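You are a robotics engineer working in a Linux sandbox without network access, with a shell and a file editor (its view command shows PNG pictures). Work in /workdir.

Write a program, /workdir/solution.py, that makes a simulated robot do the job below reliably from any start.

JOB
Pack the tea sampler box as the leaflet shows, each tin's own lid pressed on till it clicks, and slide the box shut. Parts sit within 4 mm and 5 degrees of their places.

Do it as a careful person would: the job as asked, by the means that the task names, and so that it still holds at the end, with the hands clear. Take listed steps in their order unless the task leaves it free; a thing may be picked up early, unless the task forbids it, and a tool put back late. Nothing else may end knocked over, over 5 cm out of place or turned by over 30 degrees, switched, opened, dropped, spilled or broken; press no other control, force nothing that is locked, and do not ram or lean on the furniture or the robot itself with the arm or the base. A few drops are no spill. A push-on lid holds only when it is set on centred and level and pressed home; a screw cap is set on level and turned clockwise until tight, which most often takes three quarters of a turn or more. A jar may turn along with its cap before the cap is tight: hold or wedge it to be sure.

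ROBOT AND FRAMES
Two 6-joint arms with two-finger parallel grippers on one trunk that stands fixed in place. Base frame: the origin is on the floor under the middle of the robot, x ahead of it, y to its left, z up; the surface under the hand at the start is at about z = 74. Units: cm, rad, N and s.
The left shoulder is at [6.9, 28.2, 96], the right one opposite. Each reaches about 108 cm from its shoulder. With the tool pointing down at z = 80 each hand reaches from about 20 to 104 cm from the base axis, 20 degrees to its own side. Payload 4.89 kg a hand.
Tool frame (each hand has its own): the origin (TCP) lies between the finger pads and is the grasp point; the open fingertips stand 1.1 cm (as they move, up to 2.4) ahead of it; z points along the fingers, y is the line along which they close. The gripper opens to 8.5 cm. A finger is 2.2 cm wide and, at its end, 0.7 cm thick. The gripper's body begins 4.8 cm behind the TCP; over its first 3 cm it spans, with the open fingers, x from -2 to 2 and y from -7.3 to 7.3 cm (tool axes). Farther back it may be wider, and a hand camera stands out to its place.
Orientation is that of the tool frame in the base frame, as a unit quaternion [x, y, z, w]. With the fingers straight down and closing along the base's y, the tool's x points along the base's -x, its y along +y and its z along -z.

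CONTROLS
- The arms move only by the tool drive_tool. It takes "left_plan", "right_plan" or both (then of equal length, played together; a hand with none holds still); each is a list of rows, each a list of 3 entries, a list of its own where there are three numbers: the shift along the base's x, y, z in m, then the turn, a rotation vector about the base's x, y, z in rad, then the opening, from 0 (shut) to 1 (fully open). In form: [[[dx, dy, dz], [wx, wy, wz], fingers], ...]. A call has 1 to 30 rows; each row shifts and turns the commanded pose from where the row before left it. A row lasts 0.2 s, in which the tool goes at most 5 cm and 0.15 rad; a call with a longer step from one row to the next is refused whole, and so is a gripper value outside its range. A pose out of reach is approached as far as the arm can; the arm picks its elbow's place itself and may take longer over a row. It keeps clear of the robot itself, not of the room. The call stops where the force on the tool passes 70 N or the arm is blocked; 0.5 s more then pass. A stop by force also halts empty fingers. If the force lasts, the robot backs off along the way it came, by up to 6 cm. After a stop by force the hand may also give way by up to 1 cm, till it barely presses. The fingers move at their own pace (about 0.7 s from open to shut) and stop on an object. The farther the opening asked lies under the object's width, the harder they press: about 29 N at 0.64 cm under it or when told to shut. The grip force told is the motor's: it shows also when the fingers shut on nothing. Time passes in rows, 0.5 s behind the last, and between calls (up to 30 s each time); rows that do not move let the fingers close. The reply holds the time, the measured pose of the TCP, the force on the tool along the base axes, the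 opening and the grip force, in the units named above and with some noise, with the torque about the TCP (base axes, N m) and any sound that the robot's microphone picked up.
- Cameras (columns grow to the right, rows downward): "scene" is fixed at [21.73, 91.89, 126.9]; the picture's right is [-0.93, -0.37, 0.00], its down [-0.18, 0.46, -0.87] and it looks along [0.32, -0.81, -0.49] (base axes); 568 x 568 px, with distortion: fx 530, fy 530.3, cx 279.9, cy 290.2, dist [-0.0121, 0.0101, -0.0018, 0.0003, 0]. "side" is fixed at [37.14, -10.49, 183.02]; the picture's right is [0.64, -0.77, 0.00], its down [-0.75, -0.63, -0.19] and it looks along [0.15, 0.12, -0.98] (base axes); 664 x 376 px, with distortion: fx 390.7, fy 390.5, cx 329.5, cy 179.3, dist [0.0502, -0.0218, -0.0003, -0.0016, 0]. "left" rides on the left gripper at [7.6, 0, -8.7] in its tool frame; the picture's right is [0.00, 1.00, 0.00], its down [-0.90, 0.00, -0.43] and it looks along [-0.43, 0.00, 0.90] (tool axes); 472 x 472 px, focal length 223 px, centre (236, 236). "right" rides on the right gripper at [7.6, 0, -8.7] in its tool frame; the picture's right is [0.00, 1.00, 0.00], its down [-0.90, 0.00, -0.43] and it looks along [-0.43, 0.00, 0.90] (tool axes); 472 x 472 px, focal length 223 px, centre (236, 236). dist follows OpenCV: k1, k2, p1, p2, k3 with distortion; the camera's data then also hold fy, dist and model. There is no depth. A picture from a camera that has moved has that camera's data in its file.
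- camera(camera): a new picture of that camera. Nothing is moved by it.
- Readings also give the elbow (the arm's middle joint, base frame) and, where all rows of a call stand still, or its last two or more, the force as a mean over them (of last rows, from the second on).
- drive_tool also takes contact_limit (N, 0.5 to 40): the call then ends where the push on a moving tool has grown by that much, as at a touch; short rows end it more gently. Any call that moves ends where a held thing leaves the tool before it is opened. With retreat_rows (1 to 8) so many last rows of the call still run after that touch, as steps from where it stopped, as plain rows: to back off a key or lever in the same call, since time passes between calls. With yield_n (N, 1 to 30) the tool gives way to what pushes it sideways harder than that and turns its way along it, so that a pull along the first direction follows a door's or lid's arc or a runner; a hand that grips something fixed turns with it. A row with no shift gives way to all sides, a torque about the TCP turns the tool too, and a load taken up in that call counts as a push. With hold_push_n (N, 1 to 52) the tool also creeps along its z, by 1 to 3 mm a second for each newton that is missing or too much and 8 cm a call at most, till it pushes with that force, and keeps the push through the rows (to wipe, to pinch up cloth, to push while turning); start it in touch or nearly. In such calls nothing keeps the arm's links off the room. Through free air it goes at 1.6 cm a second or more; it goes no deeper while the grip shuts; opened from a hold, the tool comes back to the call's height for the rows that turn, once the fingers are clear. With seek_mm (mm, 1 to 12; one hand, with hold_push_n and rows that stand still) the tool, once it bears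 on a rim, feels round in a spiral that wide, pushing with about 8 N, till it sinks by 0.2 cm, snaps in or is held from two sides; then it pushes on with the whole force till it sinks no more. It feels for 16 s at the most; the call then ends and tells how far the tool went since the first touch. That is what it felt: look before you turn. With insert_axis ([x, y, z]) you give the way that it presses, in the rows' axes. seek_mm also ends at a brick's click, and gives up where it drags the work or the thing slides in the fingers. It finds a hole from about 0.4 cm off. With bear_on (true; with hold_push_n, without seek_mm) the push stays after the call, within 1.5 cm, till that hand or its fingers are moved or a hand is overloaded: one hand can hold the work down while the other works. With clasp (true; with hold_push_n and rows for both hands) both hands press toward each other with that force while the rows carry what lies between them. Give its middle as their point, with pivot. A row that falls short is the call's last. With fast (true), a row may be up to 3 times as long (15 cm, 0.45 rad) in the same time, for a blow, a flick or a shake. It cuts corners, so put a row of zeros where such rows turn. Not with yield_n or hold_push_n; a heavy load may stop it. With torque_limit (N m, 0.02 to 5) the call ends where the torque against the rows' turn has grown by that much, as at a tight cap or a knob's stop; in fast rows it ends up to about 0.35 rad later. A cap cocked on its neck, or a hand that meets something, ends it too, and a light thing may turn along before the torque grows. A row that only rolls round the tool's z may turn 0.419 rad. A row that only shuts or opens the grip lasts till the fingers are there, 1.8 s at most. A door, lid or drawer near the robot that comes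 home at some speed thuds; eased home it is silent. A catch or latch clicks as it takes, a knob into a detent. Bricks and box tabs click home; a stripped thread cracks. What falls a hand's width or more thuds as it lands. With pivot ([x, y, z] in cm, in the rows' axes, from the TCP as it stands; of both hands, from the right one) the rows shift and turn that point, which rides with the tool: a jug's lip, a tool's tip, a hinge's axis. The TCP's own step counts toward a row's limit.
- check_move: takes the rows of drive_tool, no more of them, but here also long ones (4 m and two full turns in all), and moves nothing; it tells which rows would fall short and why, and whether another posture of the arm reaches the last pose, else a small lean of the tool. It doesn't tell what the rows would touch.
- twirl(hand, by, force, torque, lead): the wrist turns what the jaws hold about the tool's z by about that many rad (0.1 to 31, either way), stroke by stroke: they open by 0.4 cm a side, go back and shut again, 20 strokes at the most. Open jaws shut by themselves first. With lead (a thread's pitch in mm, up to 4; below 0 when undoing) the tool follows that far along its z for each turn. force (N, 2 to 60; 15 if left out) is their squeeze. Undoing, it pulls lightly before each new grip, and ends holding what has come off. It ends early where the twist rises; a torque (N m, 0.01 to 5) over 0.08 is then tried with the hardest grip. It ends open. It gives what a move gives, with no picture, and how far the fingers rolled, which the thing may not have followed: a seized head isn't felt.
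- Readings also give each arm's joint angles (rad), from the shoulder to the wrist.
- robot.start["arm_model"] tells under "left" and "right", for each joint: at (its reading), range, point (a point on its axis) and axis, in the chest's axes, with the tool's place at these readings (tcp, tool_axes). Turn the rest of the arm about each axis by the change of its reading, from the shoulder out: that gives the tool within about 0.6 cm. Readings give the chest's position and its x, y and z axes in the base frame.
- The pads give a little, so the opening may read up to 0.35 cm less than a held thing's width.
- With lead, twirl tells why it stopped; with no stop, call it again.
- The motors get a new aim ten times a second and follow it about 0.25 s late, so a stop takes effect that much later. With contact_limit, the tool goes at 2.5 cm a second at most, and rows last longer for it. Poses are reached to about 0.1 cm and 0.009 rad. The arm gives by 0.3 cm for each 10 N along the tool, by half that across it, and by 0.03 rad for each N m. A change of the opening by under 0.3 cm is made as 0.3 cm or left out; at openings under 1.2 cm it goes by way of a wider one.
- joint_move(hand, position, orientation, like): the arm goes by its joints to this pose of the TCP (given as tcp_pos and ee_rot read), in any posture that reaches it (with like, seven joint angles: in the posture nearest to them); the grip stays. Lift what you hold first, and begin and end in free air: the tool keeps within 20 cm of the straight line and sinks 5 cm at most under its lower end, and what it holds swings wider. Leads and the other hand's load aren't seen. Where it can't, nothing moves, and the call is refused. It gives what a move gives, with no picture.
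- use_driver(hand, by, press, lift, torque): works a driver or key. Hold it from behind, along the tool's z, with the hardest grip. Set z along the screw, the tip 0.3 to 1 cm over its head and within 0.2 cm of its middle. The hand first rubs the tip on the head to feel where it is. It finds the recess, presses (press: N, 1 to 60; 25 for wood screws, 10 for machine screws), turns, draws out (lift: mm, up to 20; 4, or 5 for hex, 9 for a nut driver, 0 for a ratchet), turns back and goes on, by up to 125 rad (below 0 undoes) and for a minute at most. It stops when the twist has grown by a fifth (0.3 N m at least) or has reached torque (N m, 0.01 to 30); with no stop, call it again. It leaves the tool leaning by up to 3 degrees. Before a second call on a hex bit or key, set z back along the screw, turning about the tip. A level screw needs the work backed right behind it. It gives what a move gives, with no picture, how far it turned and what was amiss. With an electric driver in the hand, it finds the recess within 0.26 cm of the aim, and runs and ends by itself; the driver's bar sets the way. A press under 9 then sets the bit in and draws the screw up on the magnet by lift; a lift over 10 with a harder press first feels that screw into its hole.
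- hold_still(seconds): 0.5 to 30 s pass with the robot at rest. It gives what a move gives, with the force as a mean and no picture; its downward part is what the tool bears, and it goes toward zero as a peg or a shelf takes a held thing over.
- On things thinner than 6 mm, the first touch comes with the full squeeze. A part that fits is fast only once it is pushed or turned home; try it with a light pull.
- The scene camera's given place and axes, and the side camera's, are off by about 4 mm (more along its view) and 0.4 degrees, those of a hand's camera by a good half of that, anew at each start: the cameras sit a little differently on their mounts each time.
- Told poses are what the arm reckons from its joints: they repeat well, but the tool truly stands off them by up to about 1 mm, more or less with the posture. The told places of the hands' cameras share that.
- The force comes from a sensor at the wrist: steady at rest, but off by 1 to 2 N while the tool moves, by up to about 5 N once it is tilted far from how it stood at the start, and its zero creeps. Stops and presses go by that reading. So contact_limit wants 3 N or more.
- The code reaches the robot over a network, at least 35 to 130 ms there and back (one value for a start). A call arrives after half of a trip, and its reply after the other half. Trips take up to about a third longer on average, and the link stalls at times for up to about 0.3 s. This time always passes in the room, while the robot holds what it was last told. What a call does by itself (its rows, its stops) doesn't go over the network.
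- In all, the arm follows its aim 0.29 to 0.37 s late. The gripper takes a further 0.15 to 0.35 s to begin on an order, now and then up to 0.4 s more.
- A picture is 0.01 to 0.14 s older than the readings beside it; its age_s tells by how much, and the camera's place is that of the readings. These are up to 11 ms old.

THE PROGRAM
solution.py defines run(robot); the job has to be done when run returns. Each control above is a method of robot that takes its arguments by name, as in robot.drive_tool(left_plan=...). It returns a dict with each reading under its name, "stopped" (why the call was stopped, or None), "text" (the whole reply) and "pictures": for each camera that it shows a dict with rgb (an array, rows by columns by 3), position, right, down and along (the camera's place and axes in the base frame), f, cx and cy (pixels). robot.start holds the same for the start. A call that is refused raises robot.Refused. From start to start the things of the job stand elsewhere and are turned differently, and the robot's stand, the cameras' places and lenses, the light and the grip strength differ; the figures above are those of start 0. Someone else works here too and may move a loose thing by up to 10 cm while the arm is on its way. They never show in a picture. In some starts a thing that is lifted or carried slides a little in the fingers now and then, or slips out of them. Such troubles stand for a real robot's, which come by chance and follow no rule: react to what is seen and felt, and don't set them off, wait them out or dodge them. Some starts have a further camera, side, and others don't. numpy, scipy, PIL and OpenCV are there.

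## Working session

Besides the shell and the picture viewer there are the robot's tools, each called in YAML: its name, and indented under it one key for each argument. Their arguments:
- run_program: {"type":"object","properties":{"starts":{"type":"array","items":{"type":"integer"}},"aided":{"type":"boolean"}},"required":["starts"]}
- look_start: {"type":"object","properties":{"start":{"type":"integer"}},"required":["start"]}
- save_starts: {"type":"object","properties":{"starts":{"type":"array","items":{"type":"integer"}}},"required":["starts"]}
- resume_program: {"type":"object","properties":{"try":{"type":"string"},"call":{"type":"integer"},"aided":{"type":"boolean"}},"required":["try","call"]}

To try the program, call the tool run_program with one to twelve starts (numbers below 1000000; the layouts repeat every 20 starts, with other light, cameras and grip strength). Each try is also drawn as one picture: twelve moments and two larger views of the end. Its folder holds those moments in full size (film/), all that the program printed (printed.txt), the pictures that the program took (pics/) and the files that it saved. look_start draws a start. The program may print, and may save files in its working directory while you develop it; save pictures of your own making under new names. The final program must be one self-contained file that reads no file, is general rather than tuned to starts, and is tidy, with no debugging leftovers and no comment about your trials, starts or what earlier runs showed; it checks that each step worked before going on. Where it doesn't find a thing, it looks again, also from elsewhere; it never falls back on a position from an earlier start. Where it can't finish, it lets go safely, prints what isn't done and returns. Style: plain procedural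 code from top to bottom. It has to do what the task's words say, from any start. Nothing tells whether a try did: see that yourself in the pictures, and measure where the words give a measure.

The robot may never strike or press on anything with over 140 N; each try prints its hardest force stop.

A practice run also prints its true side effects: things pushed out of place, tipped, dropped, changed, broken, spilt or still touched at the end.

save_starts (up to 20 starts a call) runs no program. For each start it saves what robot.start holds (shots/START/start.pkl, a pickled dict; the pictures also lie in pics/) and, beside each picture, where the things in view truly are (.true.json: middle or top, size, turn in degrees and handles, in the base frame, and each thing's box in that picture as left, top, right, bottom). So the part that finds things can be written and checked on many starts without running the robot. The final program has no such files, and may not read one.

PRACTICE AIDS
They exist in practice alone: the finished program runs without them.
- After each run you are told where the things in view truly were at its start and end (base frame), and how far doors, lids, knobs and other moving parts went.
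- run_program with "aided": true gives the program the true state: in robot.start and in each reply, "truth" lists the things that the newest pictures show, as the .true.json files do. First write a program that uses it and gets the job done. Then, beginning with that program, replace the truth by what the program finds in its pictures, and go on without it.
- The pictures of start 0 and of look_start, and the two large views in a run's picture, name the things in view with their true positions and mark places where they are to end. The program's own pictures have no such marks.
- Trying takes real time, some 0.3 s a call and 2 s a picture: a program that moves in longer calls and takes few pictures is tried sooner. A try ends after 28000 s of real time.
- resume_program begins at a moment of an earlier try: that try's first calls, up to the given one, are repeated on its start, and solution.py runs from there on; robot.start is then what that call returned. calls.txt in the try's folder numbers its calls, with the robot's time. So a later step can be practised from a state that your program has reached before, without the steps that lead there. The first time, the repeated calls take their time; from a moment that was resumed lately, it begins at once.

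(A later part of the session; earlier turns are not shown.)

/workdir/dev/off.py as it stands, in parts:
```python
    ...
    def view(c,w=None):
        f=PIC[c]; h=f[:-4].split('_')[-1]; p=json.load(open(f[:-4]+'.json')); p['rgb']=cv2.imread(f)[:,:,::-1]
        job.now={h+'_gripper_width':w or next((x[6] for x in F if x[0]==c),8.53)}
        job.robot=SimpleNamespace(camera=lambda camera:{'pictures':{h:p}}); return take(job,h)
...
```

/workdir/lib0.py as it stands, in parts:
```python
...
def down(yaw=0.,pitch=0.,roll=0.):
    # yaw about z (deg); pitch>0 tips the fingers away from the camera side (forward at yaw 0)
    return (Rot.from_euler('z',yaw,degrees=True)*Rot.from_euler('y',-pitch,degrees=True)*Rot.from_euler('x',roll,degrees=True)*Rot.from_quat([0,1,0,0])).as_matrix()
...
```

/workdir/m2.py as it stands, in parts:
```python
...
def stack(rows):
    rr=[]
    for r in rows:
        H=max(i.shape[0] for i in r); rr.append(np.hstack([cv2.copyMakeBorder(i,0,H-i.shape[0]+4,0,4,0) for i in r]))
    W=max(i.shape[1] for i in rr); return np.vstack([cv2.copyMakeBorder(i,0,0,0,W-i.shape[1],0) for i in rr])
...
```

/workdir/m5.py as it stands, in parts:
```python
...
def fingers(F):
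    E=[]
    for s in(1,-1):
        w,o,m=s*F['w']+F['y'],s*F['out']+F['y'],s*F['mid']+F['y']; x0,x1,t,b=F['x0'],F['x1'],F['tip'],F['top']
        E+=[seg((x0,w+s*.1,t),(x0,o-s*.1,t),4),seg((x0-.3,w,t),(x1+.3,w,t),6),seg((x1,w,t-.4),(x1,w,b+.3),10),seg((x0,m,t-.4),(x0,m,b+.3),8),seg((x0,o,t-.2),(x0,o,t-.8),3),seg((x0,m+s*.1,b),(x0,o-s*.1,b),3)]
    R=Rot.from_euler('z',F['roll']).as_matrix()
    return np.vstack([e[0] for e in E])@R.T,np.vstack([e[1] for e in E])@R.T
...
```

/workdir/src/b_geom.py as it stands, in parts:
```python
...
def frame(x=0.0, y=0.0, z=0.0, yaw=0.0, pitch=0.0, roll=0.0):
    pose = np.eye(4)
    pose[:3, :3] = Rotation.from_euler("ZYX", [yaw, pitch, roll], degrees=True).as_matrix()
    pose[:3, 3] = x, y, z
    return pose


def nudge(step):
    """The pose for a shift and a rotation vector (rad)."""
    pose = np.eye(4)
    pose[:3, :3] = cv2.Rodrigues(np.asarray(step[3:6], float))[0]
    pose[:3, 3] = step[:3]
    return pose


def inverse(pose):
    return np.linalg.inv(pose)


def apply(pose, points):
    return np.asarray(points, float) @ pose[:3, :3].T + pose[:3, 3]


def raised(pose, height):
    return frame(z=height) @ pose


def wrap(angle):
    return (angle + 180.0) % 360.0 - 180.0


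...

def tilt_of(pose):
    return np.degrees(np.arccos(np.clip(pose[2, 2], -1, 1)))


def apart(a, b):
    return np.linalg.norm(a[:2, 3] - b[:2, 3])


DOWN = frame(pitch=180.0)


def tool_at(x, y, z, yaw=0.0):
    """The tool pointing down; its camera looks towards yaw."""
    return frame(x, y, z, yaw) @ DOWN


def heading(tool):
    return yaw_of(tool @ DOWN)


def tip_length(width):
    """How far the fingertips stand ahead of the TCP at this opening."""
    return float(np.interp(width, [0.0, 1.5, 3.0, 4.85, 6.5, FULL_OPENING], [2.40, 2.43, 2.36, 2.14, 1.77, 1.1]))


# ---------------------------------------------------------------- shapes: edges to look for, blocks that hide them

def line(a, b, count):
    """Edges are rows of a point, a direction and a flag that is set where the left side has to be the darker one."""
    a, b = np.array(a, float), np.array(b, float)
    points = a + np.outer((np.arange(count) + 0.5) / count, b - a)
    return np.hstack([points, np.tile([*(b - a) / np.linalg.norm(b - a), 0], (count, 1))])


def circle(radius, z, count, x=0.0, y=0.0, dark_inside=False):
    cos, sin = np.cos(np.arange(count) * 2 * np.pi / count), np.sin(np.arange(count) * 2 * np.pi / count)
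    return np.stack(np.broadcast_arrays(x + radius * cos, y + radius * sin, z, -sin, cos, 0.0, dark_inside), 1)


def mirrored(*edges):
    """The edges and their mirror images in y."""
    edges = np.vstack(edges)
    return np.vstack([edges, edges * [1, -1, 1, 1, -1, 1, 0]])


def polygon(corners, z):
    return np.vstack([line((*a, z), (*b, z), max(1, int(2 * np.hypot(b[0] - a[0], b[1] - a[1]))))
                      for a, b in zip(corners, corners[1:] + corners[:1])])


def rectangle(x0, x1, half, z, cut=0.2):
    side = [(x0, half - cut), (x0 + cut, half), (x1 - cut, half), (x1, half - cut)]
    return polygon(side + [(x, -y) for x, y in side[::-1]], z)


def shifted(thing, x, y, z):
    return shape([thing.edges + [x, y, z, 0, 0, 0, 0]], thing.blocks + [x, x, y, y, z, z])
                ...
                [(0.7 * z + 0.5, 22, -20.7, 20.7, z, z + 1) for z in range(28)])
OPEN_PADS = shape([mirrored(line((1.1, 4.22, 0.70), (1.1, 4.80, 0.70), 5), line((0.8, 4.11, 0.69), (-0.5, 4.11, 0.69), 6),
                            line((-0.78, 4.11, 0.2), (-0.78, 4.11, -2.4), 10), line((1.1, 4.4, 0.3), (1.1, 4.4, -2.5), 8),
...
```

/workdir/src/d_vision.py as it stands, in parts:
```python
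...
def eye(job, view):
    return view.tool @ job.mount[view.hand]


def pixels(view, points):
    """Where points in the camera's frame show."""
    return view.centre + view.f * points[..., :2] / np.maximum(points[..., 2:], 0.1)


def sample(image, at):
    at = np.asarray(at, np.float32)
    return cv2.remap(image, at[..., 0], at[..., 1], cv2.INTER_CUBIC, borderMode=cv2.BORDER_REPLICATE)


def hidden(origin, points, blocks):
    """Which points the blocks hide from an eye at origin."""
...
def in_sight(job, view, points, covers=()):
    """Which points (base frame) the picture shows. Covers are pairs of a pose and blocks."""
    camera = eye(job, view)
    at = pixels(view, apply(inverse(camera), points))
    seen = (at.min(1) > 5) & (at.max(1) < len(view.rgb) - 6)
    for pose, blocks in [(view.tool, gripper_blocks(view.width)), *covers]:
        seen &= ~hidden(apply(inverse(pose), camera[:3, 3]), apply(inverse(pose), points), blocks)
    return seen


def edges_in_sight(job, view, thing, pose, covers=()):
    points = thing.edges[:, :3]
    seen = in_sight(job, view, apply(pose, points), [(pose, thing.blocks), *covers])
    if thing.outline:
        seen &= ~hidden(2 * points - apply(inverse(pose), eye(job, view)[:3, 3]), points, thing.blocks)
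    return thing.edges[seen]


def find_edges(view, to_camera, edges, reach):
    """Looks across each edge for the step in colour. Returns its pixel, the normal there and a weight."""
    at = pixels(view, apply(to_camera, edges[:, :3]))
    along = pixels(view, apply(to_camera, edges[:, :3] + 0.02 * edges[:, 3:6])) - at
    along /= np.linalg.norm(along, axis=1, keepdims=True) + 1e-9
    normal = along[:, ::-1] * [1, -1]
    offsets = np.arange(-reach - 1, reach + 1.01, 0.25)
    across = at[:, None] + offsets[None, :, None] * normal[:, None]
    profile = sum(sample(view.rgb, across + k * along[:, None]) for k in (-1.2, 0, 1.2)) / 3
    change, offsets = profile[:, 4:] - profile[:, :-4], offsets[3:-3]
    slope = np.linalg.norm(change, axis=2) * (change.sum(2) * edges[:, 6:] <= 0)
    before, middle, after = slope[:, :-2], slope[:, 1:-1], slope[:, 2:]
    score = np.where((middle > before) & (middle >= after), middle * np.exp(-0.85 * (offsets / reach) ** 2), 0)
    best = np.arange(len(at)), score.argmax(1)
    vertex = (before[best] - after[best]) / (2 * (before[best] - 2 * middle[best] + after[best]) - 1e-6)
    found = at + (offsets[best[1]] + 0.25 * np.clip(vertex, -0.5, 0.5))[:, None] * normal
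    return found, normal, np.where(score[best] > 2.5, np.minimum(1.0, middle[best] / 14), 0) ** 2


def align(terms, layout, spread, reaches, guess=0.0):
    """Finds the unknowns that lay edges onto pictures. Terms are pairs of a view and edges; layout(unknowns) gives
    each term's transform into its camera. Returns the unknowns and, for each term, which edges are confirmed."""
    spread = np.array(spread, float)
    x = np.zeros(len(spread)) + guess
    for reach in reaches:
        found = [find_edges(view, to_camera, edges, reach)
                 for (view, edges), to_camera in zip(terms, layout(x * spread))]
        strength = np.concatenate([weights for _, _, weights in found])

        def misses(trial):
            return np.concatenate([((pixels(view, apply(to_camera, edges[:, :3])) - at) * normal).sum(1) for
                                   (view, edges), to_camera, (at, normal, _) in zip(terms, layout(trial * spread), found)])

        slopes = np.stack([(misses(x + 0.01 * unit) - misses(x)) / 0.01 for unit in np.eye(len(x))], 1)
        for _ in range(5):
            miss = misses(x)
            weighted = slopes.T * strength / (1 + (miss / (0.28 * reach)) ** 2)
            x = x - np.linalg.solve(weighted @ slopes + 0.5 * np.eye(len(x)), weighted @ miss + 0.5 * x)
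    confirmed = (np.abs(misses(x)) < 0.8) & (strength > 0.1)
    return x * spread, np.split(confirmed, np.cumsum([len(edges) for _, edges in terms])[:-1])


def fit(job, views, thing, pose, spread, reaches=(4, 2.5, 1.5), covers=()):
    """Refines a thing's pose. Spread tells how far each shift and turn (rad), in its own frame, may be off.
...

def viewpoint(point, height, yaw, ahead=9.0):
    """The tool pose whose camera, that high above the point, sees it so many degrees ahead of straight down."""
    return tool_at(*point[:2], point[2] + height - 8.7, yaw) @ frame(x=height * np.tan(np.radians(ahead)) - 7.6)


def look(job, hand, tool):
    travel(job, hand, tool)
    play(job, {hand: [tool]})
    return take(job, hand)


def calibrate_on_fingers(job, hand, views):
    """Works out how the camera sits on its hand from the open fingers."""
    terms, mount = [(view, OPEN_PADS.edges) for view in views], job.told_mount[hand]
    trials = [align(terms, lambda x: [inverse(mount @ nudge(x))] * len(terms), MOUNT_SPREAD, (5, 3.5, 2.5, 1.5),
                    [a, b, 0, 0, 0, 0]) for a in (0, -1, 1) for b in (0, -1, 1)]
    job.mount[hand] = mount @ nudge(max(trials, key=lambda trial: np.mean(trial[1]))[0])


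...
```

View /workdir/v/a.png

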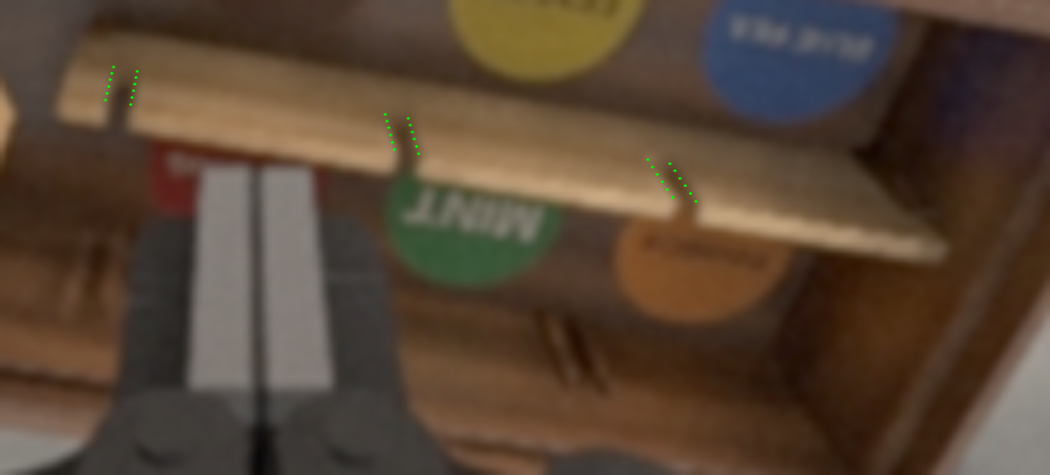

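```bash
cd /workdir && cp -r src src_v1 && cat > src/a_head.py <<'E'
"""Packs the tea sampler box in the leaflet's order: dividers, tins, their lids ("caps"), scoop, sliding lid.

Lengths are in cm, angles in degrees, poses are 4 x 4 matrices. Everything is located by matching the parts' edges
in the pictures of the hand cameras. Each part is measured again in the fingers and checked once it is in the box.
"""
from itertools import product
from types import SimpleNamespace

import cv2
import numpy as np
from scipy.ndimage import gaussian_filter, maximum_filter
from scipy.optimize import linear_sum_assignment
from scipy.spatial.transform import Rotation

HANDS = ("left", "right")
SIDE, OTHER = {"left": 1, "right": -1}, {"left": "right", "right": "left"}
ARM_FOOT, ARM_OFFSET, WRIST_LENGTH = (6.0, 42.0), 13.4, 24.2
FULL_OPENING = 8.53
MOUNT_SPREAD = [0.3, 0.3, 0.4, 0.004, 0.004, 0.004]
WORK_AREA = (24, 100, -54, 64)

# The box's frame lies on the table under its middle; x points to the end where the lid slides in.
FLOOR, LEDGE, RIM, BOX_END = 0.6, 5.2, 6.2, 11.7
LONG_SEAT, SHORT_SEATS, SCOOP_SEAT, LID_SEAT = -1.7, (-5.3, 0.5, 6.3), 9.25, 0.2
CELLS = {"rooibos": (-8.2, 2.9), "blue pea": (-8.2, -2.9), "mint": (-2.4, 2.9), "fennel": (-2.4, -2.9),
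         "hibiscus": (3.4, 2.9), "cacao": (3.4, -2.9)}
DIVIDER_HEIGHT, LONG_HALF, SHORT_HALF, LID_HALF = 3.6, 9.15, 5.55, 11.5
TIN_HEIGHT, CAP_HEIGHT, CAP_SEAT = 3.9, 1.2, 3.63
CLEAR_HEIGHT = RIM + 1.4

# Colours as log(red / green) and log(blue / green), with the table as grey. A tin is known by its tea.
COLOURS = {"rooibos tin": (0.48, -0.21), "blue pea tin": (-0.03, 0.12), "mint tin": (-0.09, -0.34),
           "fennel tin": (0.03, -0.34), "hibiscus tin": (0.42, 0.13), "cacao tin": (0.21, -0.09),
           "rooibos cap": (0.55, -0.92), "blue pea cap": (-0.5, 0.54), "mint cap": (-0.48, -0.4),
           "fennel cap": (0.14, -1.27), "hibiscus cap": (0.95, -0.05), "cacao cap": (0.33, -0.24)}
DIVIDERS = ("long divider", "first short divider", "second short divider", "third short divider")
ORDER = (*DIVIDERS, *COLOURS, "scoop", "sliding lid")


class Trouble(Exception):
    """A step that did not work."""


class Lost(Trouble):
    """A part that slipped out of the fingers or is not where it was taken to be."""


E
python3 - <<'E'
s=open('/workdir/src_v1/b_geom.py').read()
head=s[:s.index('def heading(tool)')]
head=head.replace('''def tilt_of(pose):
    return np.degrees(np.arccos(np.clip(pose[2, 2], -1, 1)))
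''','''def tilt_of(pose):
    return np.degrees(np.arccos(np.clip(pose[2, 2], -1, 1)))


def unit(vectors):
    return vectors / (np.linalg.norm(vectors, axis=-1, keepdims=True) + 1e-9)


def twist(a, b):
    """The shift and the rotation vector from pose a to pose b, along a's axes."""
    step = inverse(a) @ b
    return np.r_[step[:3, 3], Rotation.from_matrix(step[:3, :3]).as_rotvec()]
''')
rest='''def heading(tool):
    """The tool's yaw, as it would be if it were swung straight back to point down."""
    _, _, z, w = Rotation.from_matrix((tool @ DOWN)[:3, :3]).as_quat()
    return wrap(2 * np.degrees(np.arctan2(z, w)))


def backed(tool, distance):
    return tool @ frame(z=-distance)


def tip_length(width):
    """How far the fingertips stand ahead of the TCP at this opening."""
    return float(np.interp(width, [0.0, 1.5, 3.0, 4.85, 6.5, FULL_OPENING], [2.40, 2.43, 2.36, 2.14, 1.77, 1.1]))


# ---------------------------------------------------------------- shapes: edges to look for, blocks that they fill

ANY_STEP, DARK_ON_LEFT, THIN_LINE = 0, 1, 2


def line(a, b, count):
    """Edges are rows of a point, a direction and how the edge looks."""
    a, b = np.array(a, float), np.array(b, float)
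    points = a + np.outer((np.arange(count) + 0.5) / count, b - a)
    return np.hstack([points, np.tile([*unit(b - a), ANY_STEP], (count, 1))])


def circle(radius, z, count, x=0.0, y=0.0, look=ANY_STEP):
    cos, sin = np.cos(np.arange(count) * 2 * np.pi / count), np.sin(np.arange(count) * 2 * np.pi / count)
    return np.stack(np.broadcast_arrays(x + radius * cos, y + radius * sin, z, -sin, cos, 0.0, look), 1)


def mirrored(*edges):
    """The edges and their mirror images in y."""
    edges = np.vstack(edges)
    return np.vstack([edges, edges * [1, -1, 1, 1, -1, 1, 1]])


def rectangle(x0, x1, half, z, cut=0.2):
    side = [(x0, half - cut), (x0 + cut, half), (x1 - cut, half), (x1, half - cut)]
    corners = side + [(x, -y) for x, y in side[::-1]]
    return np.vstack([line((*a, z), (*b, z), max(1, int(2 * np.hypot(b[0] - a[0], b[1] - a[1]))))
                      for a, b in zip(corners, corners[1:] + corners[:1])])


def shape(edges, blocks, outline=False):
    """Blocks are rows of x0, x1, y0, y1, z0, z1. With outline, only steps against what lies behind the thing count."""
    return SimpleNamespace(edges=np.vstack(edges), blocks=np.array(blocks, float), outline=outline)


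def corners_of(thing):
    return thing.blocks[:, list(product((0, 1), (2, 3), (4, 5)))].reshape(-1, 3)


def box_shape(spots):
    edges = [mirrored(line((-11.5, 6.38, RIM), (11.5, 6.38, RIM), 44), line((-11.1, 5.6, RIM), (10.7, 5.6, RIM), 30),
                      line((11.68, 6.38, 0.5), (11.68, 6.38, 6), 8), line((-11.68, 6.38, 0.5), (-11.68, 6.38, 6), 8)),
             line((-11.68, -6.2, RIM), (-11.68, 6.2, RIM), 30), line((-11.3, -5.4, RIM), (-11.3, 5.4, RIM), 12),
             line((11.68, -5.8, 5.18), (11.68, 5.8, 5.18), 30), line((10.9, -5.4, 5.18), (10.9, 5.4, 5.18), 18)]
    edges += [circle(2.1, 0.67, 28, *CELLS[name]) for name in spots]
    blocks = [(-11.7, 11.7, 5.6, 6.4, 0, RIM), (-11.7, 11.7, -6.4, -5.6, 0, RIM), (10.9, 11.7, -6.4, 6.4, 0, LEDGE),
              (-11.7, -10.9, -6.4, 6.4, 0, LEDGE), (-11.7, -11.3, -6.4, 6.4, 0, RIM), (-11.7, 11.7, -6.4, 6.4, 0, FLOOR)]
    return shape(edges, blocks)


def divider_shape(half, slots=()):
    """A standing divider as seen from above. The frame lies at the middle of the lower edge."""
    top = DIVIDER_HEIGHT
    ends = [-half] + [slot + side for slot in slots for side in (-0.25, 0.25)] + [half]
    edges = [line((x, -0.13, top), (x, 0.13, top), 4) for x in ends]
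    edges += [line((x, -0.13, 0), (x, 0.13, 0), 2) for x in (-half, half)]
    edges += [mirrored(line((a + 0.1, 0.2, top), (b - 0.1, 0.2, top), int(2 * (b - a))))
              for a, b in zip(ends[::2], ends[1::2])]
    edges += [mirrored(line((x, 0.2, 0.3), (x, 0.2, top - 0.3), 5)) for x in (-half, half)]
    return shape(edges, [(-half, half, -0.2, 0.2, 0, top)])


def board_shape(half, slots, open_side):
    """A divider as seen from any side; its slots open at the height open_side."""
    top = DIVIDER_HEIGHT
    edges = [line((-half, 0.2, z), (half, 0.2, z), int(3 * half)) for z in (0, top)]
    edges += [line((x, 0.2, 0.2), (x, 0.2, top - 0.2), 8) for x in (-half, half)]
    edges += [line((slot + side, 0.2, top / 2), (slot + side, 0.2, open_side), 6) for slot in slots for side in (-0.25, 0.25)]
    return shape([mirrored(*edges)], [(-half, half, -0.2, 0.2, 0, top)])


def rack_place(name):
    """Where a divider stands in the rack, whose frame lies on the table under the long one."""
    return frame(0, -4.0 * DIVIDERS.index(name), FLOOR)


def rack_shape(names):
    """The rack with the named dividers in it."""
    edges = [rectangle(-5.0, 5.0, 7.75, FLOOR)[::2] - [0, 6, 0, 0, 0, 0, 0]]
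    edges += [line((x, -13.7, 1.75), (x, 1.7, 1.75), 12) for x in (-4.5, -3.0, 3.0, 4.5)]
    blocks = [(-5, 5, -13.75, 1.75, 0, FLOOR), (3, 4.5, -13.75, 1.75, 0, 1.75), (-4.5, -3, -13.75, 1.75, 0, 1.75)]
    for name in names:
        divider, shift = LONG if name == DIVIDERS[0] else SHORT, rack_place(name)[:3, 3]
        edges.append(divider.edges + [*shift, 0, 0, 0, 0])
        blocks.append(divider.blocks[0] + shift.repeat(2))
    return shape(edges, blocks)


def round_blocks(radius, low, high):
    return [(-x, x, -y, y, low, high) for x, y in circle(radius, 0, 32)[1:8, :2]]


def gripper_blocks(width):
    """What the gripper hides from its own camera."""
    inner, outer, tip = width / 2 - 0.25, width / 2 + 1.5, tip_length(width)
    return np.array([(-1.25, 1.25, inner, outer, -4, tip + 0.1), (-1.25, 1.25, -outer, -inner, -4, tip + 0.1),
                     (-2.0, 2.0, inner - 1, 8, -9, tip - 3.6), (-2.0, 2.0, -8, 1 - inner, -9, tip - 3.6),
                     (-4.0, 2.6, -8, 8, -9, -4.6)])


def hand_shape(width):
    """Points along the outside of the fingers, the gripper's body, its camera and the wrist, and their blocks."""
    y, tip = width / 2, tip_length(width)
    finger = [(1.1, y, tip), (1.1, y + 0.65, tip), (1.1, y + 0.65, tip - 3.7), (1.1, y, tip - 3.7), (1.1, y, tip)]
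    back = [(0.73, y + 1.3, tip - 0.65), (0.73, y + 1.3, tip - 3), (1.8, y + 2.2, tip - 4.4), (2.0, 7.3, -4.8),
            (2.0, 7.3, -7.8), (4.0, 4.0, -14.0), (6.0, 6.0, -24.0)]
    ways = [*zip(finger, finger[1:]), *zip(back, back[1:]), ((11.0, 3, -9.0), (7.0, 3, -6.5))]
    ways += [((x, y, z), (0, y, z)) for x, y, z in (finger[0], finger[1], back[0], (2.0, 2.0, -4.8), (11.0, 0, -9.0))]
    edges = mirrored(*[line(a, b, 6) for a, b in ways], *[line(a, np.add(a, 1e-3), 1) for a, _ in ways])
    edges = np.vstack([edges, (edges * [-1, 1, 1, -1, 1, 1, 1])[edges[:, 0] < 6.5]])
    blocks = [(-1.1, 1.1, y, y + 1.3, -4.8, tip), (-1.8, 1.8, 0, y + 2.4, -4.8, tip - 3.7), (-2, 2, 0, 7.3, -7.8, -4.8),
              (-4.5, 4.5, 0, 4.5, -24, -7.8), (2, 11, 0, 3, -12, -6.5)]
    return shape([edges], blocks + [(x0, x1, -y1, -y0, z0, z1) for x0, x1, y0, y1, z0, z1 in blocks])


LONG_SLOTS = [seat - LONG_SEAT for seat in SHORT_SEATS]
EMPTY_BOX, FILLED_BOX = box_shape([name for name in CELLS if name != "cacao"]), box_shape([])
LONG, SHORT = divider_shape(LONG_HALF, LONG_SLOTS), divider_shape(SHORT_HALF)
LONG_BOARD, SHORT_BOARD = board_shape(LONG_HALF, LONG_SLOTS, DIVIDER_HEIGHT), board_shape(SHORT_HALF, [0], 0)
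RACK = rack_shape([])
TIN = shape([circle(1.93, TIN_HEIGHT, 40, look=DARK_ON_LEFT)], round_blocks(2.3, 0, 3.05) + round_blocks(1.9, 3.0, 3.85))
WHOLE_TIN = shape([TIN.edges] + [circle(2.3, z, 28) for z in (0.1, 0.8, 2.1, 3.05)], TIN.blocks)
CAP = shape([circle(2.42, 1.12, 40), circle(2.42, 0, 40), circle(2.0, CAP_HEIGHT, 40, look=THIN_LINE)],
            round_blocks(2.42, 0, 1.12), outline=True)
WHOLE_CAP = shape([CAP.edges, circle(2.2, 0, 40)], CAP.blocks)
SCOOP = shape([rectangle(0.3, 4.8, 1.3, 1.8, 0.6), rectangle(0.7, 4.45, 1.0, 1.8, 0.4),
               mirrored(line((-4.6, 0.7, 1.7), (0.1, 0.7, 1.7), 10), line((-4.6, 0.7, 0.7), (0.1, 0.7, 0.7), 10)),
               line((-4.8, -0.5, 1.7), (-4.8, 0.5, 1.7), 3), line((-4.8, -0.5, 0.7), (-4.8, 0.5, 0.7), 3)],
              [(-4.8, 0.3, -0.7, 0.7, 0.7, 1.7), (0.6, 4.5, 1.0, 1.3, 0, 1.8), (0.6, 4.5, -1.3, -1.0, 0, 1.8),
               (0.6, 4.5, -1.3, 1.3, 0, 0.35)])
WHOLE_SCOOP = shape([SCOOP.edges, rectangle(0.3, 4.8, 1.3, 0.0, 0.6)], SCOOP.blocks)
SLIDER = shape([rectangle(-11.5, 11.5, 5.9, z) for z in (0.0, 0.4)] + [rectangle(-10.4, 6.0, 5.0, z) for z in (0.0, 0.4)]
               + [rectangle(10.2, 11.5, 5.3, 1.75)],
               [(-11.5, 11.5, 5.0, 5.9, 0, 0.4), (-11.5, 11.5, -5.9, -5.0, 0, 0.4), (-11.5, -10.4, -5.9, 5.9, 0, 0.4),
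                (6.0, 11.5, -5.9, 5.9, 0, 0.4), (10.2, 11.5, -5.3, 5.3, 0, 1.75)], outline=True)
LEAFLET = shape([line((0.2, -20.8, 0.25), (0.2, 20.8, 0.25), 60), mirrored(line((0, 20.9, 0.1), (11.5, 20.9, 16.4), 30))],
                [(0.7 * z + 0.1, 22, -20.9, 20.9, z, z + 1) for z in range(28)])
OPEN_PADS = mirrored(line((1.1, 4.22, 0.70), (1.1, 4.80, 0.70), 5), line((0.8, 4.11, 0.69), (-0.5, 4.11, 0.69), 6),
                     line((-0.78, 4.11, 0.2), (-0.78, 4.11, -2.4), 10), line((1.1, 4.4, 0.3), (1.1, 4.4, -2.5), 8),
                     line((1.1, 4.91, 0.5), (1.1, 4.91, -0.1), 3))


# ---------------------------------------------------------------- the parts

def part_of(kind, seen, whole, middle, holds, width, seats, spins, pinches):
    """Seen and whole: its shape from above and from any side. Holds: the tool's poses in its frame from which it can be
    put in, the best first. Seats: its poses in the box. Spins: the turns that leave it alike. Pinches: further places
    to take it by, as a point, the direction in which the fingers close and the width there."""
    return SimpleNamespace(kind=kind, seen=seen, whole=whole, middle=np.array(middle, float), holds=holds, width=width,
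                           seats=seats, spins=spins, pinches=pinches)


def divider_part(name):
    z, is_long = DIVIDER_HEIGHT - 1.5 + tip_length(0.4), name == DIVIDERS[0]
    half = LONG_HALF if is_long else SHORT_HALF
    places = np.linspace(1.2 - half, half - 1.2, 9 if is_long else 7)
    pinches = [((x, 0, DIVIDER_HEIGHT / 2), (0, 0, 1), DIVIDER_HEIGHT) for x in places]
    pinches += [((x, 0, height), (0, 1, 0), 0.4) for x in (0.6 - half, *places[1::2], half - 0.6) for height in (0.6, 3.0)]
    if is_long:
        return part_of("long", LONG, LONG_BOARD, (0, 0, 1.8), [tool_at(0, 0, z, yaw) for yaw in (0, 180)], 0.4,
                       [frame(LONG_SEAT, 0, FLOOR)], [0], pinches)
    seats = [frame(SHORT_SEATS[DIVIDERS.index(name) - 1], 0, FLOOR, yaw) for yaw in (90, -90)]
    return part_of("short", SHORT, SHORT_BOARD, (0, 0, 1.8), [tool_at(-1.7, 0, z)], 0.4, seats, [0, 180], pinches)


def round_part(name):
    """Fingers reach into a corner cell only slantwise and set off towards the middle of the box."""
    (x, y), kind, spins = CELLS[name[:-4]], name[-3:], range(0, 360, 15)
    top, depths, width, z = (TIN_HEIGHT, (0.85, 0.24), 4.35, FLOOR) if kind == "tin" else (CAP_HEIGHT, (0.9, 0.5), 4.85, CAP_SEAT)
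    shift, yaws, seats = 0.0, [0], [frame(x, y, z, yaw) for yaw in (90, -90)]
    if x < SHORT_SEATS[0]:
        shift, yaws, seats = 0.75, [0, 180], [frame(x, y, z, -47 * np.sign(y))]
    holds = [tool_at(shift, 0, top - depth + tip_length(width), yaw) for depth in depths for yaw in yaws]
    across = circle(1, 0, 24)[:12, :3]
    if kind == "tin":
        pinches = [((0, 0, height), way, 4.6) for way in across for height in (0.6, 1.5, 2.5)]
        pinches += [((1.7 * a, 1.7 * b, TIN_HEIGHT / 2), (0, 0, 1), TIN_HEIGHT) for a, b, _ in circle(1, 0, 12)[:, :3]]
        return part_of(kind, TIN, WHOLE_TIN, (0, 0, 1.55), holds, width, seats, spins, pinches)
    pinches = [((0, 0, 0.6), way, width) for way in across]
    pinches += [((1.9 * a, 1.9 * b, 0.6), (0, 0, 1), CAP_HEIGHT) for a, b, _ in circle(1, 0, 12)[:, :3]]
    return part_of(kind, CAP, WHOLE_CAP, (0, 0, 0.6), holds, width, seats, spins, pinches)


PARTS = {name: divider_part(name) for name in DIVIDERS} | {name: round_part(name) for name in COLOURS}
PARTS["scoop"] = part_of("scoop", SCOOP, WHOLE_SCOOP, (0, 0, 0.9),
                         [tool_at(2.55, -1.15, 0.75 + tip_length(0.3), yaw) for yaw in (0, 180)], 0.35,
                         [frame(SCOOP_SEAT, 0, FLOOR, -90)], [0],
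                         [((x, 0, 1.2), way, width) for x in (-3.8, -2.4, -1.2) for way, width in (((0, 1, 0), 1.45), ((0, 0, 1), 1.2))]
                         + [((2.55, 0, 0.9), (0, 1, 0), 2.6), ((2.55, 0, 0.9), (0, 0, 1), 1.8)])
PARTS["sliding lid"] = part_of("lid", SLIDER, SLIDER, (0, 0, 0.2),
                               [tool_at(10.85, 0, 0.55 + tip_length(1.3), yaw) for yaw in (90, -90)], 1.35,
                               [frame(LID_SEAT, 0, LEDGE)], [0],
                               [((10.85, y, 1.2), (1, 0, 0), 1.35) for y in (-4, 0, 4)]
                               + [((x, y, 0.2), (0, 0, 1), 0.4) for x in (-10.9, 0, 8) for y in (-5.3, 5.3)])


'''
open('/workdir/src/b_geom.py','w').write(head+rest)
E
cat > src/c_arm.py <<'E'
# ---------------------------------------------------------------- moving

def tool_pose(job, hand):
    pose = frame(*job.now[hand + "_tcp_pos"])
    pose[:3, :3] = Rotation.from_quat(job.now[hand + "_ee_rot"]).as_matrix()
    return pose


def opening(job, hand):
    return job.now[hand + "_gripper_width"]


def wrist_angle(hand, tool):
    """The angle of the arm's last joint, which turns 175 degrees either way."""
    x, y = backed(tool, WRIST_LENGTH)[:2, 3] - np.multiply(ARM_FOOT, (1, SIDE[hand]))
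    azimuth = np.arctan2(y, x) + SIDE[hand] * np.arcsin(min(1.0, ARM_OFFSET / np.hypot(x, y)))
    ahead = np.cross(tool[:3, 2], (-np.sin(azimuth), np.cos(azimuth), 0))
    return np.degrees(np.arctan2(-ahead @ tool[:3, 1], -ahead @ tool[:3, 0]))


def way(hand, a, b, shares):
    """Poses on the straight way from a to b, turning the way round that the wrist can."""
    yaw, turn = heading(a), wrap(heading(b) - heading(a))
    turn += 360.0 * round((wrist_angle(hand, b) - wrist_angle(hand, a) - turn) / 360.0)
    first, last = (np.r_[pose[:3, 3], difference(tool_at(0, 0, 0, heading(pose)), pose)[1]] for pose in (a, b))
    return [nudge(first + share * (last - first)) @ tool_at(0, 0, 0, yaw + share * turn) for share in shares]


def difference(a, b):
    """The shift (cm) and the turn (rad) from pose a to pose b, along the base's axes."""
    return b[:3, 3] - a[:3, 3], Rotation.from_matrix(b[:3, :3] @ a[:3, :3].T).as_rotvec()


def stretch(hand, a, b, step):
    """Poses, one a row, from a to b; long ways begin and end slowly."""
    poses = way(hand, a, b, np.linspace(0, 1, 9))
    turn = 8 * max(np.linalg.norm(turn) for _, turn in map(difference, poses, poses[1:]))
    count = max(1, int(np.ceil(max(np.linalg.norm(b[:3, 3] - a[:3, 3]) / step, turn / 0.14))))
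    speeds = [0.5] + [1.0] * (count - 1) + [0.5] if count > 2 and step > 1 else [1.0] * count
    return way(hand, a, b, np.cumsum(speeds) / sum(speeds))


def route(job, hand, goals, step):
    poses = [job.aim[hand]]
    for goal in goals:
        if not np.allclose(goal, poses[-1]):
            poses += stretch(hand, poses[-1], goal, step)
    return poses[1:] or poses


def play(job, hand, poses, **options):
    """Drives a hand through the poses. Returns why it stopped, or None."""
    for first in range(0, len(poses), 30):
        chain = [job.aim[hand]] + poses[first:first + 30]
        rows = [[(shift / 100).tolist(), turn.tolist(), job.fingers[hand] / FULL_OPENING]
                for shift, turn in map(difference, chain, chain[1:])]
        job.now = job.robot.drive_tool(**{hand + "_plan": rows}, **options)
        stopped = job.now["stopped"]
        job.clicked |= "snap" in str(job.now.get("heard"))
        job.aim[hand] = halted_aim(chain, tool_pose(job, hand)) if stopped else chain[-1]
        grip = job.grips[hand]
        if grip and ("left the tool" in str(stopped) or opening(job, hand) < max(grip.width - 0.5, 0.4 * grip.width)):
            job.aim[hand] = tool_pose(job, hand)
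            job.grips[hand], job.loose[grip.name] = None, job.aim[hand] @ grip.pose
            raise Lost(f"the {grip.name} slipped out of the fingers")
        if stopped:
            return stopped
    return None


def halted_aim(poses, reached):
    """Where on its rows the commanded pose was left by a stop."""
    fine = [a @ nudge(share * twist(a, b)) for a, b in zip(poses, poses[1:]) for share in np.linspace(0, 1, 21)]
    gaps = [np.linalg.norm(np.concatenate(difference(pose, reached)) * [1, 1, 1, 5, 5, 5]) for pose in fine]
    return fine[int(np.argmin(gaps))] if min(gaps) < 0.3 else reached


def move(job, hand, *goals, step=4.0):
    """Through free air; the hand has to arrive."""
    for _ in range(3):
        stopped = play(job, hand, route(job, hand, goals, step))
        if stopped:
            raise Trouble(f"the {hand} hand was stopped: {stopped}")
        shift, turn = difference(tool_pose(job, hand), goals[-1])
        if np.linalg.norm(shift) < 0.3 and np.linalg.norm(turn) < 0.02:
            return
        rest(job, hand)
        job.aim[hand], goals = tool_pose(job, hand), goals[-1:]
    raise Trouble(f"the {hand} hand cannot reach its goal")


def rest(job, hand):
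    play(job, hand, [job.aim[hand]])


def settle(job, hand, goal, within=0.04):
    """Ends a move in free air by taking out what the joints' dead band leaves."""
    move(job, hand, goal, step=2.0)
    for _ in range(4):
        shift = goal[:3, 3] - tool_pose(job, hand)[:3, 3]
        if np.linalg.norm(shift[:2]) < within:
            break
        play(job, hand, [frame(*(0.6 * shift)) @ job.aim[hand]])
        job.aim[hand] = frame(*(-0.3 * shift)) @ job.aim[hand]


def feel(job, hand, *goals, limit=4.0, step=0.4):
    """Moves gently until it touches something. Returns how far it then is from the last goal, else zero."""
    if play(job, hand, route(job, hand, goals, step), contact_limit=limit):
        return float(np.linalg.norm(tool_pose(job, hand)[:3, 3] - goals[-1][:3, 3]))
    return 0.0


def set_fingers(job, hand, width):
    job.fingers[hand] = float(np.clip(width, 0.0, FULL_OPENING))
    play(job, hand, [job.aim[hand]] * 3)
    return opening(job, hand)


def let_go(job, hand, more=0.5):
    """Opens the fingers a little and draws back along them."""
    grip, job.grips[hand] = job.grips[hand], None
    if grip:
        job.loose[grip.name] = tool_pose(job, hand) @ grip.pose
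    set_fingers(job, hand, opening(job, hand) + more)
    play(job, hand, route(job, hand, [backed(job.aim[hand], 5.0)], 1.5))


def things(job, but=None):
    """The poses and shapes of all that is known to be on the table."""
    found = [(job.box, FILLED_BOX), (job.rack, RACK), (job.leaflet, LEAFLET)]
    found += [(pose, PARTS[name].seen) for name, pose in job.loose.items() if name != but]
    found += [(job.box @ pose, PARTS[name].seen) for name, pose in job.packed.items() if name != but]
    return [(pose, thing) for pose, thing in found if pose is not None]


def gap(points, others, enough=3.0):
    """The least distance, up to enough, from the points to the things; below zero if a point is inside one."""
    least = enough
    for pose, thing in others:
        low, high = thing.blocks[:, 0::2], thing.blocks[:, 1::2]
        local = (points - pose[:3, 3]) @ pose[:3, :3]
        local = local[((local > low.min(0) - enough) & (local < high.max(0) + enough)).all(1), None]
        if len(local):
            outside = np.maximum(low - local, local - high)
            least = min(least, (np.linalg.norm(np.maximum(outside, 0), axis=2) + np.minimum(outside.max(2), 0)).min())
    return least


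def leaflet_gap(job, points):
    return gap(points, [] if job.leaflet is None else [(job.leaflet, LEAFLET)])


def bulk(job, hand):
    """Points of the hand and of what it holds, in the tool's frame."""
    grip, points = job.grips[hand], hand_shape(job.fingers[hand]).edges[::3, :3]
    return np.vstack([points, apply(grip.pose, corners_of(PARTS[grip.name].seen))]) if grip else points


def detour(job, grip, start, end):
    """A corner for the way from start to end that keeps the carried part from passing over the box and other parts."""
    offset = apply(grip.pose, PARTS[grip.name].middle)
    first, last = apply(start, offset), apply(end, offset)
    others = np.array([pose[:2, 3] for pose in job.loose.values() if pose is not None] + [(0, 0)])

    def cost(corner):
        points = np.vstack([np.linspace(first, corner, 20), np.linspace(corner, last, 20)])
        over_parts = np.linalg.norm(points[:, None, :2] - others, axis=2).min(1) < 5.0
        over_walls = (np.abs(apply(inverse(job.box), points)[:, :2]) < (14.0, 8.7)).all(1)
        weights = 1 + 3 * over_parts + 6 * over_walls + 20 * (points[:, 0] < WORK_AREA[0] + 14)
        blocked = leaflet_gap(job, points - (0, 0, 3)) < 3.0
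        return weights[1:] @ np.linalg.norm(np.diff(points, axis=0), axis=1) + 1000 * blocked

    corners = [(first + last) / 2] + [last + point for radius in (7, 11, 16) for point in circle(radius, 0, 24)[:, :3]]
    corner = min(corners, key=cost)
    before, after = np.linalg.norm(corner - first), np.linalg.norm(last - corner)
    pose = way(grip.hand, start, end, [before / (before + after + 1e-6)])[0]
    return frame(*(corner - apply(pose, offset))[:2]) @ pose


def travel(job, hand, goal):
    """Up, across above the things on the table and clear of the leaflet, and down."""
    points, grip = bulk(job, hand), job.grips[hand]
    job.parked[hand] = False
    for height in job.table[hand] + (CLEAR_HEIGHT if grip else CLEAR_HEIGHT + 3) + np.arange(0, 24, 3):
        start, end = (raised(pose, max(0.0, height - apply(pose, points)[:, 2].min())) for pose in (job.aim[hand], goal))
        goals = [start, detour(job, grip, start, end), end] if grip else [start, end]
        swept = np.vstack([apply(pose, points) for a, b in zip(goals, goals[1:]) for pose in way(hand, a, b, np.linspace(0, 1, 9))])
        sag = max(0.0, height - 0.3 - swept[:, 2].min())
        if leaflet_gap(job, swept + (0, 0, sag)) > 0.9:
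            break
    move(job, hand, *[raised(pose, sag) for pose in goals], goal, step=3.0 if grip else 4.5)


def park(job, hand):
    if not job.parked[hand]:
        travel(job, hand, tool_at(36.0, SIDE[hand] * 48.0, job.table[hand] + 32.0))
        job.parked[hand] = True


def hand_for(job, pose):
    """The hand on that side of the table; the other one gets out of its way."""
    hand = "left" if pose[1, 3] > 0 else "right"
    if abs(pose[1, 3]) < 12 and job.parked[hand] and not job.parked[OTHER[hand]]:
        hand = OTHER[hand]
    park(job, OTHER[hand])
    return hand


E
python3 - <<'E'
s=open('/workdir/src_v1/d_vision.py').read()
s=s.replace('''    """Which points (base frame) the picture shows. Covers are pairs of a pose and blocks."""''','''    """Which points (base frame) the picture shows. Covers are the poses and shapes of things that may be in the way."""''')
s=s.replace('''for pose, blocks in [(view.tool, gripper_blocks(view.width)), *covers]:''','''for pose, blocks in [(view.tool, gripper_blocks(view.width))] + [(pose, thing.blocks) for pose, thing in covers]:''')
s=s.replace('''[(pose, thing.blocks), *covers])
    if thing.outline:
        seen &= ~hidden(2 * points - apply(inverse(pose), eye(job, view)[:3, 3]), points, thing.blocks)''','''[(pose, thing), *covers])
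    if thing.outline:
        beyond = 2 * points - apply(inverse(pose), eye(job, view)[:3, 3])
        seen &= ~hidden(beyond, points, thing.blocks) | (thing.edges[:, 6] == THIN_LINE)''')
a=s.index('def find_edges'); b=s.index('def align')
s=s[:a]+'''def find_edges(view, to_camera, edges, reach):
    """Looks across each edge for its step in colour or its thin line. Returns the pixel, the normal and a weight."""
    at = pixels(view, apply(to_camera, edges[:, :3]))
    along = unit(pixels(view, apply(to_camera, edges[:, :3] + 0.02 * edges[:, 3:6])) - at)
    normal = along[:, ::-1] * [1, -1]
    offsets = np.arange(-reach - 2, reach + 2.01, 0.25)
    across = at[:, None] + offsets[None, :, None] * normal[:, None]
    profile = sum(sample(view.rgb, across + k * along[:, None]) for k in (-1.2, 0, 1.2)) / 3
    change, offsets = profile[:, 8:-4] - profile[:, 4:-8], offsets[7:-7]
    steps = np.linalg.norm(change, axis=2) * ((change.sum(2) <= 0) | (edges[:, 6:] != DARK_ON_LEFT))
    lines = np.sqrt(np.maximum(((profile[:, 6:-6] - profile[:, :-12]) * (profile[:, 6:-6] - profile[:, 12:])).sum(2), 0))
    slope = np.where(edges[:, 6:] == THIN_LINE, 2 * lines, steps)
    before, middle, after = slope[:, :-2], slope[:, 1:-1], slope[:, 2:]
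    score = np.where((middle > before) & (middle >= after), middle * np.exp(-0.85 * (offsets / reach) ** 2), 0)
    best = np.arange(len(at)), score.argmax(1)
    vertex = (before[best] - after[best]) / (2 * (before[best] - 2 * middle[best] + after[best]) - 1e-6)
    found = at + (offsets[best[1]] + 0.25 * np.clip(vertex, -0.5, 0.5))[:, None] * normal
    return found, normal, np.where(score[best] > 2.5, np.minimum(1.0, middle[best] / 14), 0) ** 2


'''+s[b:]
s=s.replace("(misses(x + 0.01 * unit) - misses(x)) / 0.01 for unit in np.eye(len(x))], 1)","(misses(x + step) - misses(x)) / 0.01 for step in 0.01 * np.eye(len(x))], 1)")
s=s.replace("play(job, {hand: [tool]})","rest(job, hand)").replace("OPEN_PADS.edges","OPEN_PADS")
s=s.replace('''def viewpoint(''','''def fit_widely(job, views, thing, pose, spread, offsets, covers=()):
    """The best of several fits that begin at these offsets from the pose."""
    trials = [fit(job, views, thing, pose @ offset, spread, (5, 3, 1.5), covers) for offset in [np.eye(4), *offsets]]
    return max(trials, key=lambda trial: trial[1] + 0.03 * (trial is trials[0]))


def viewpoint(''')
open('/workdir/src/d_vision.py','w').write(s)
E
```

```text
(no output)
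```

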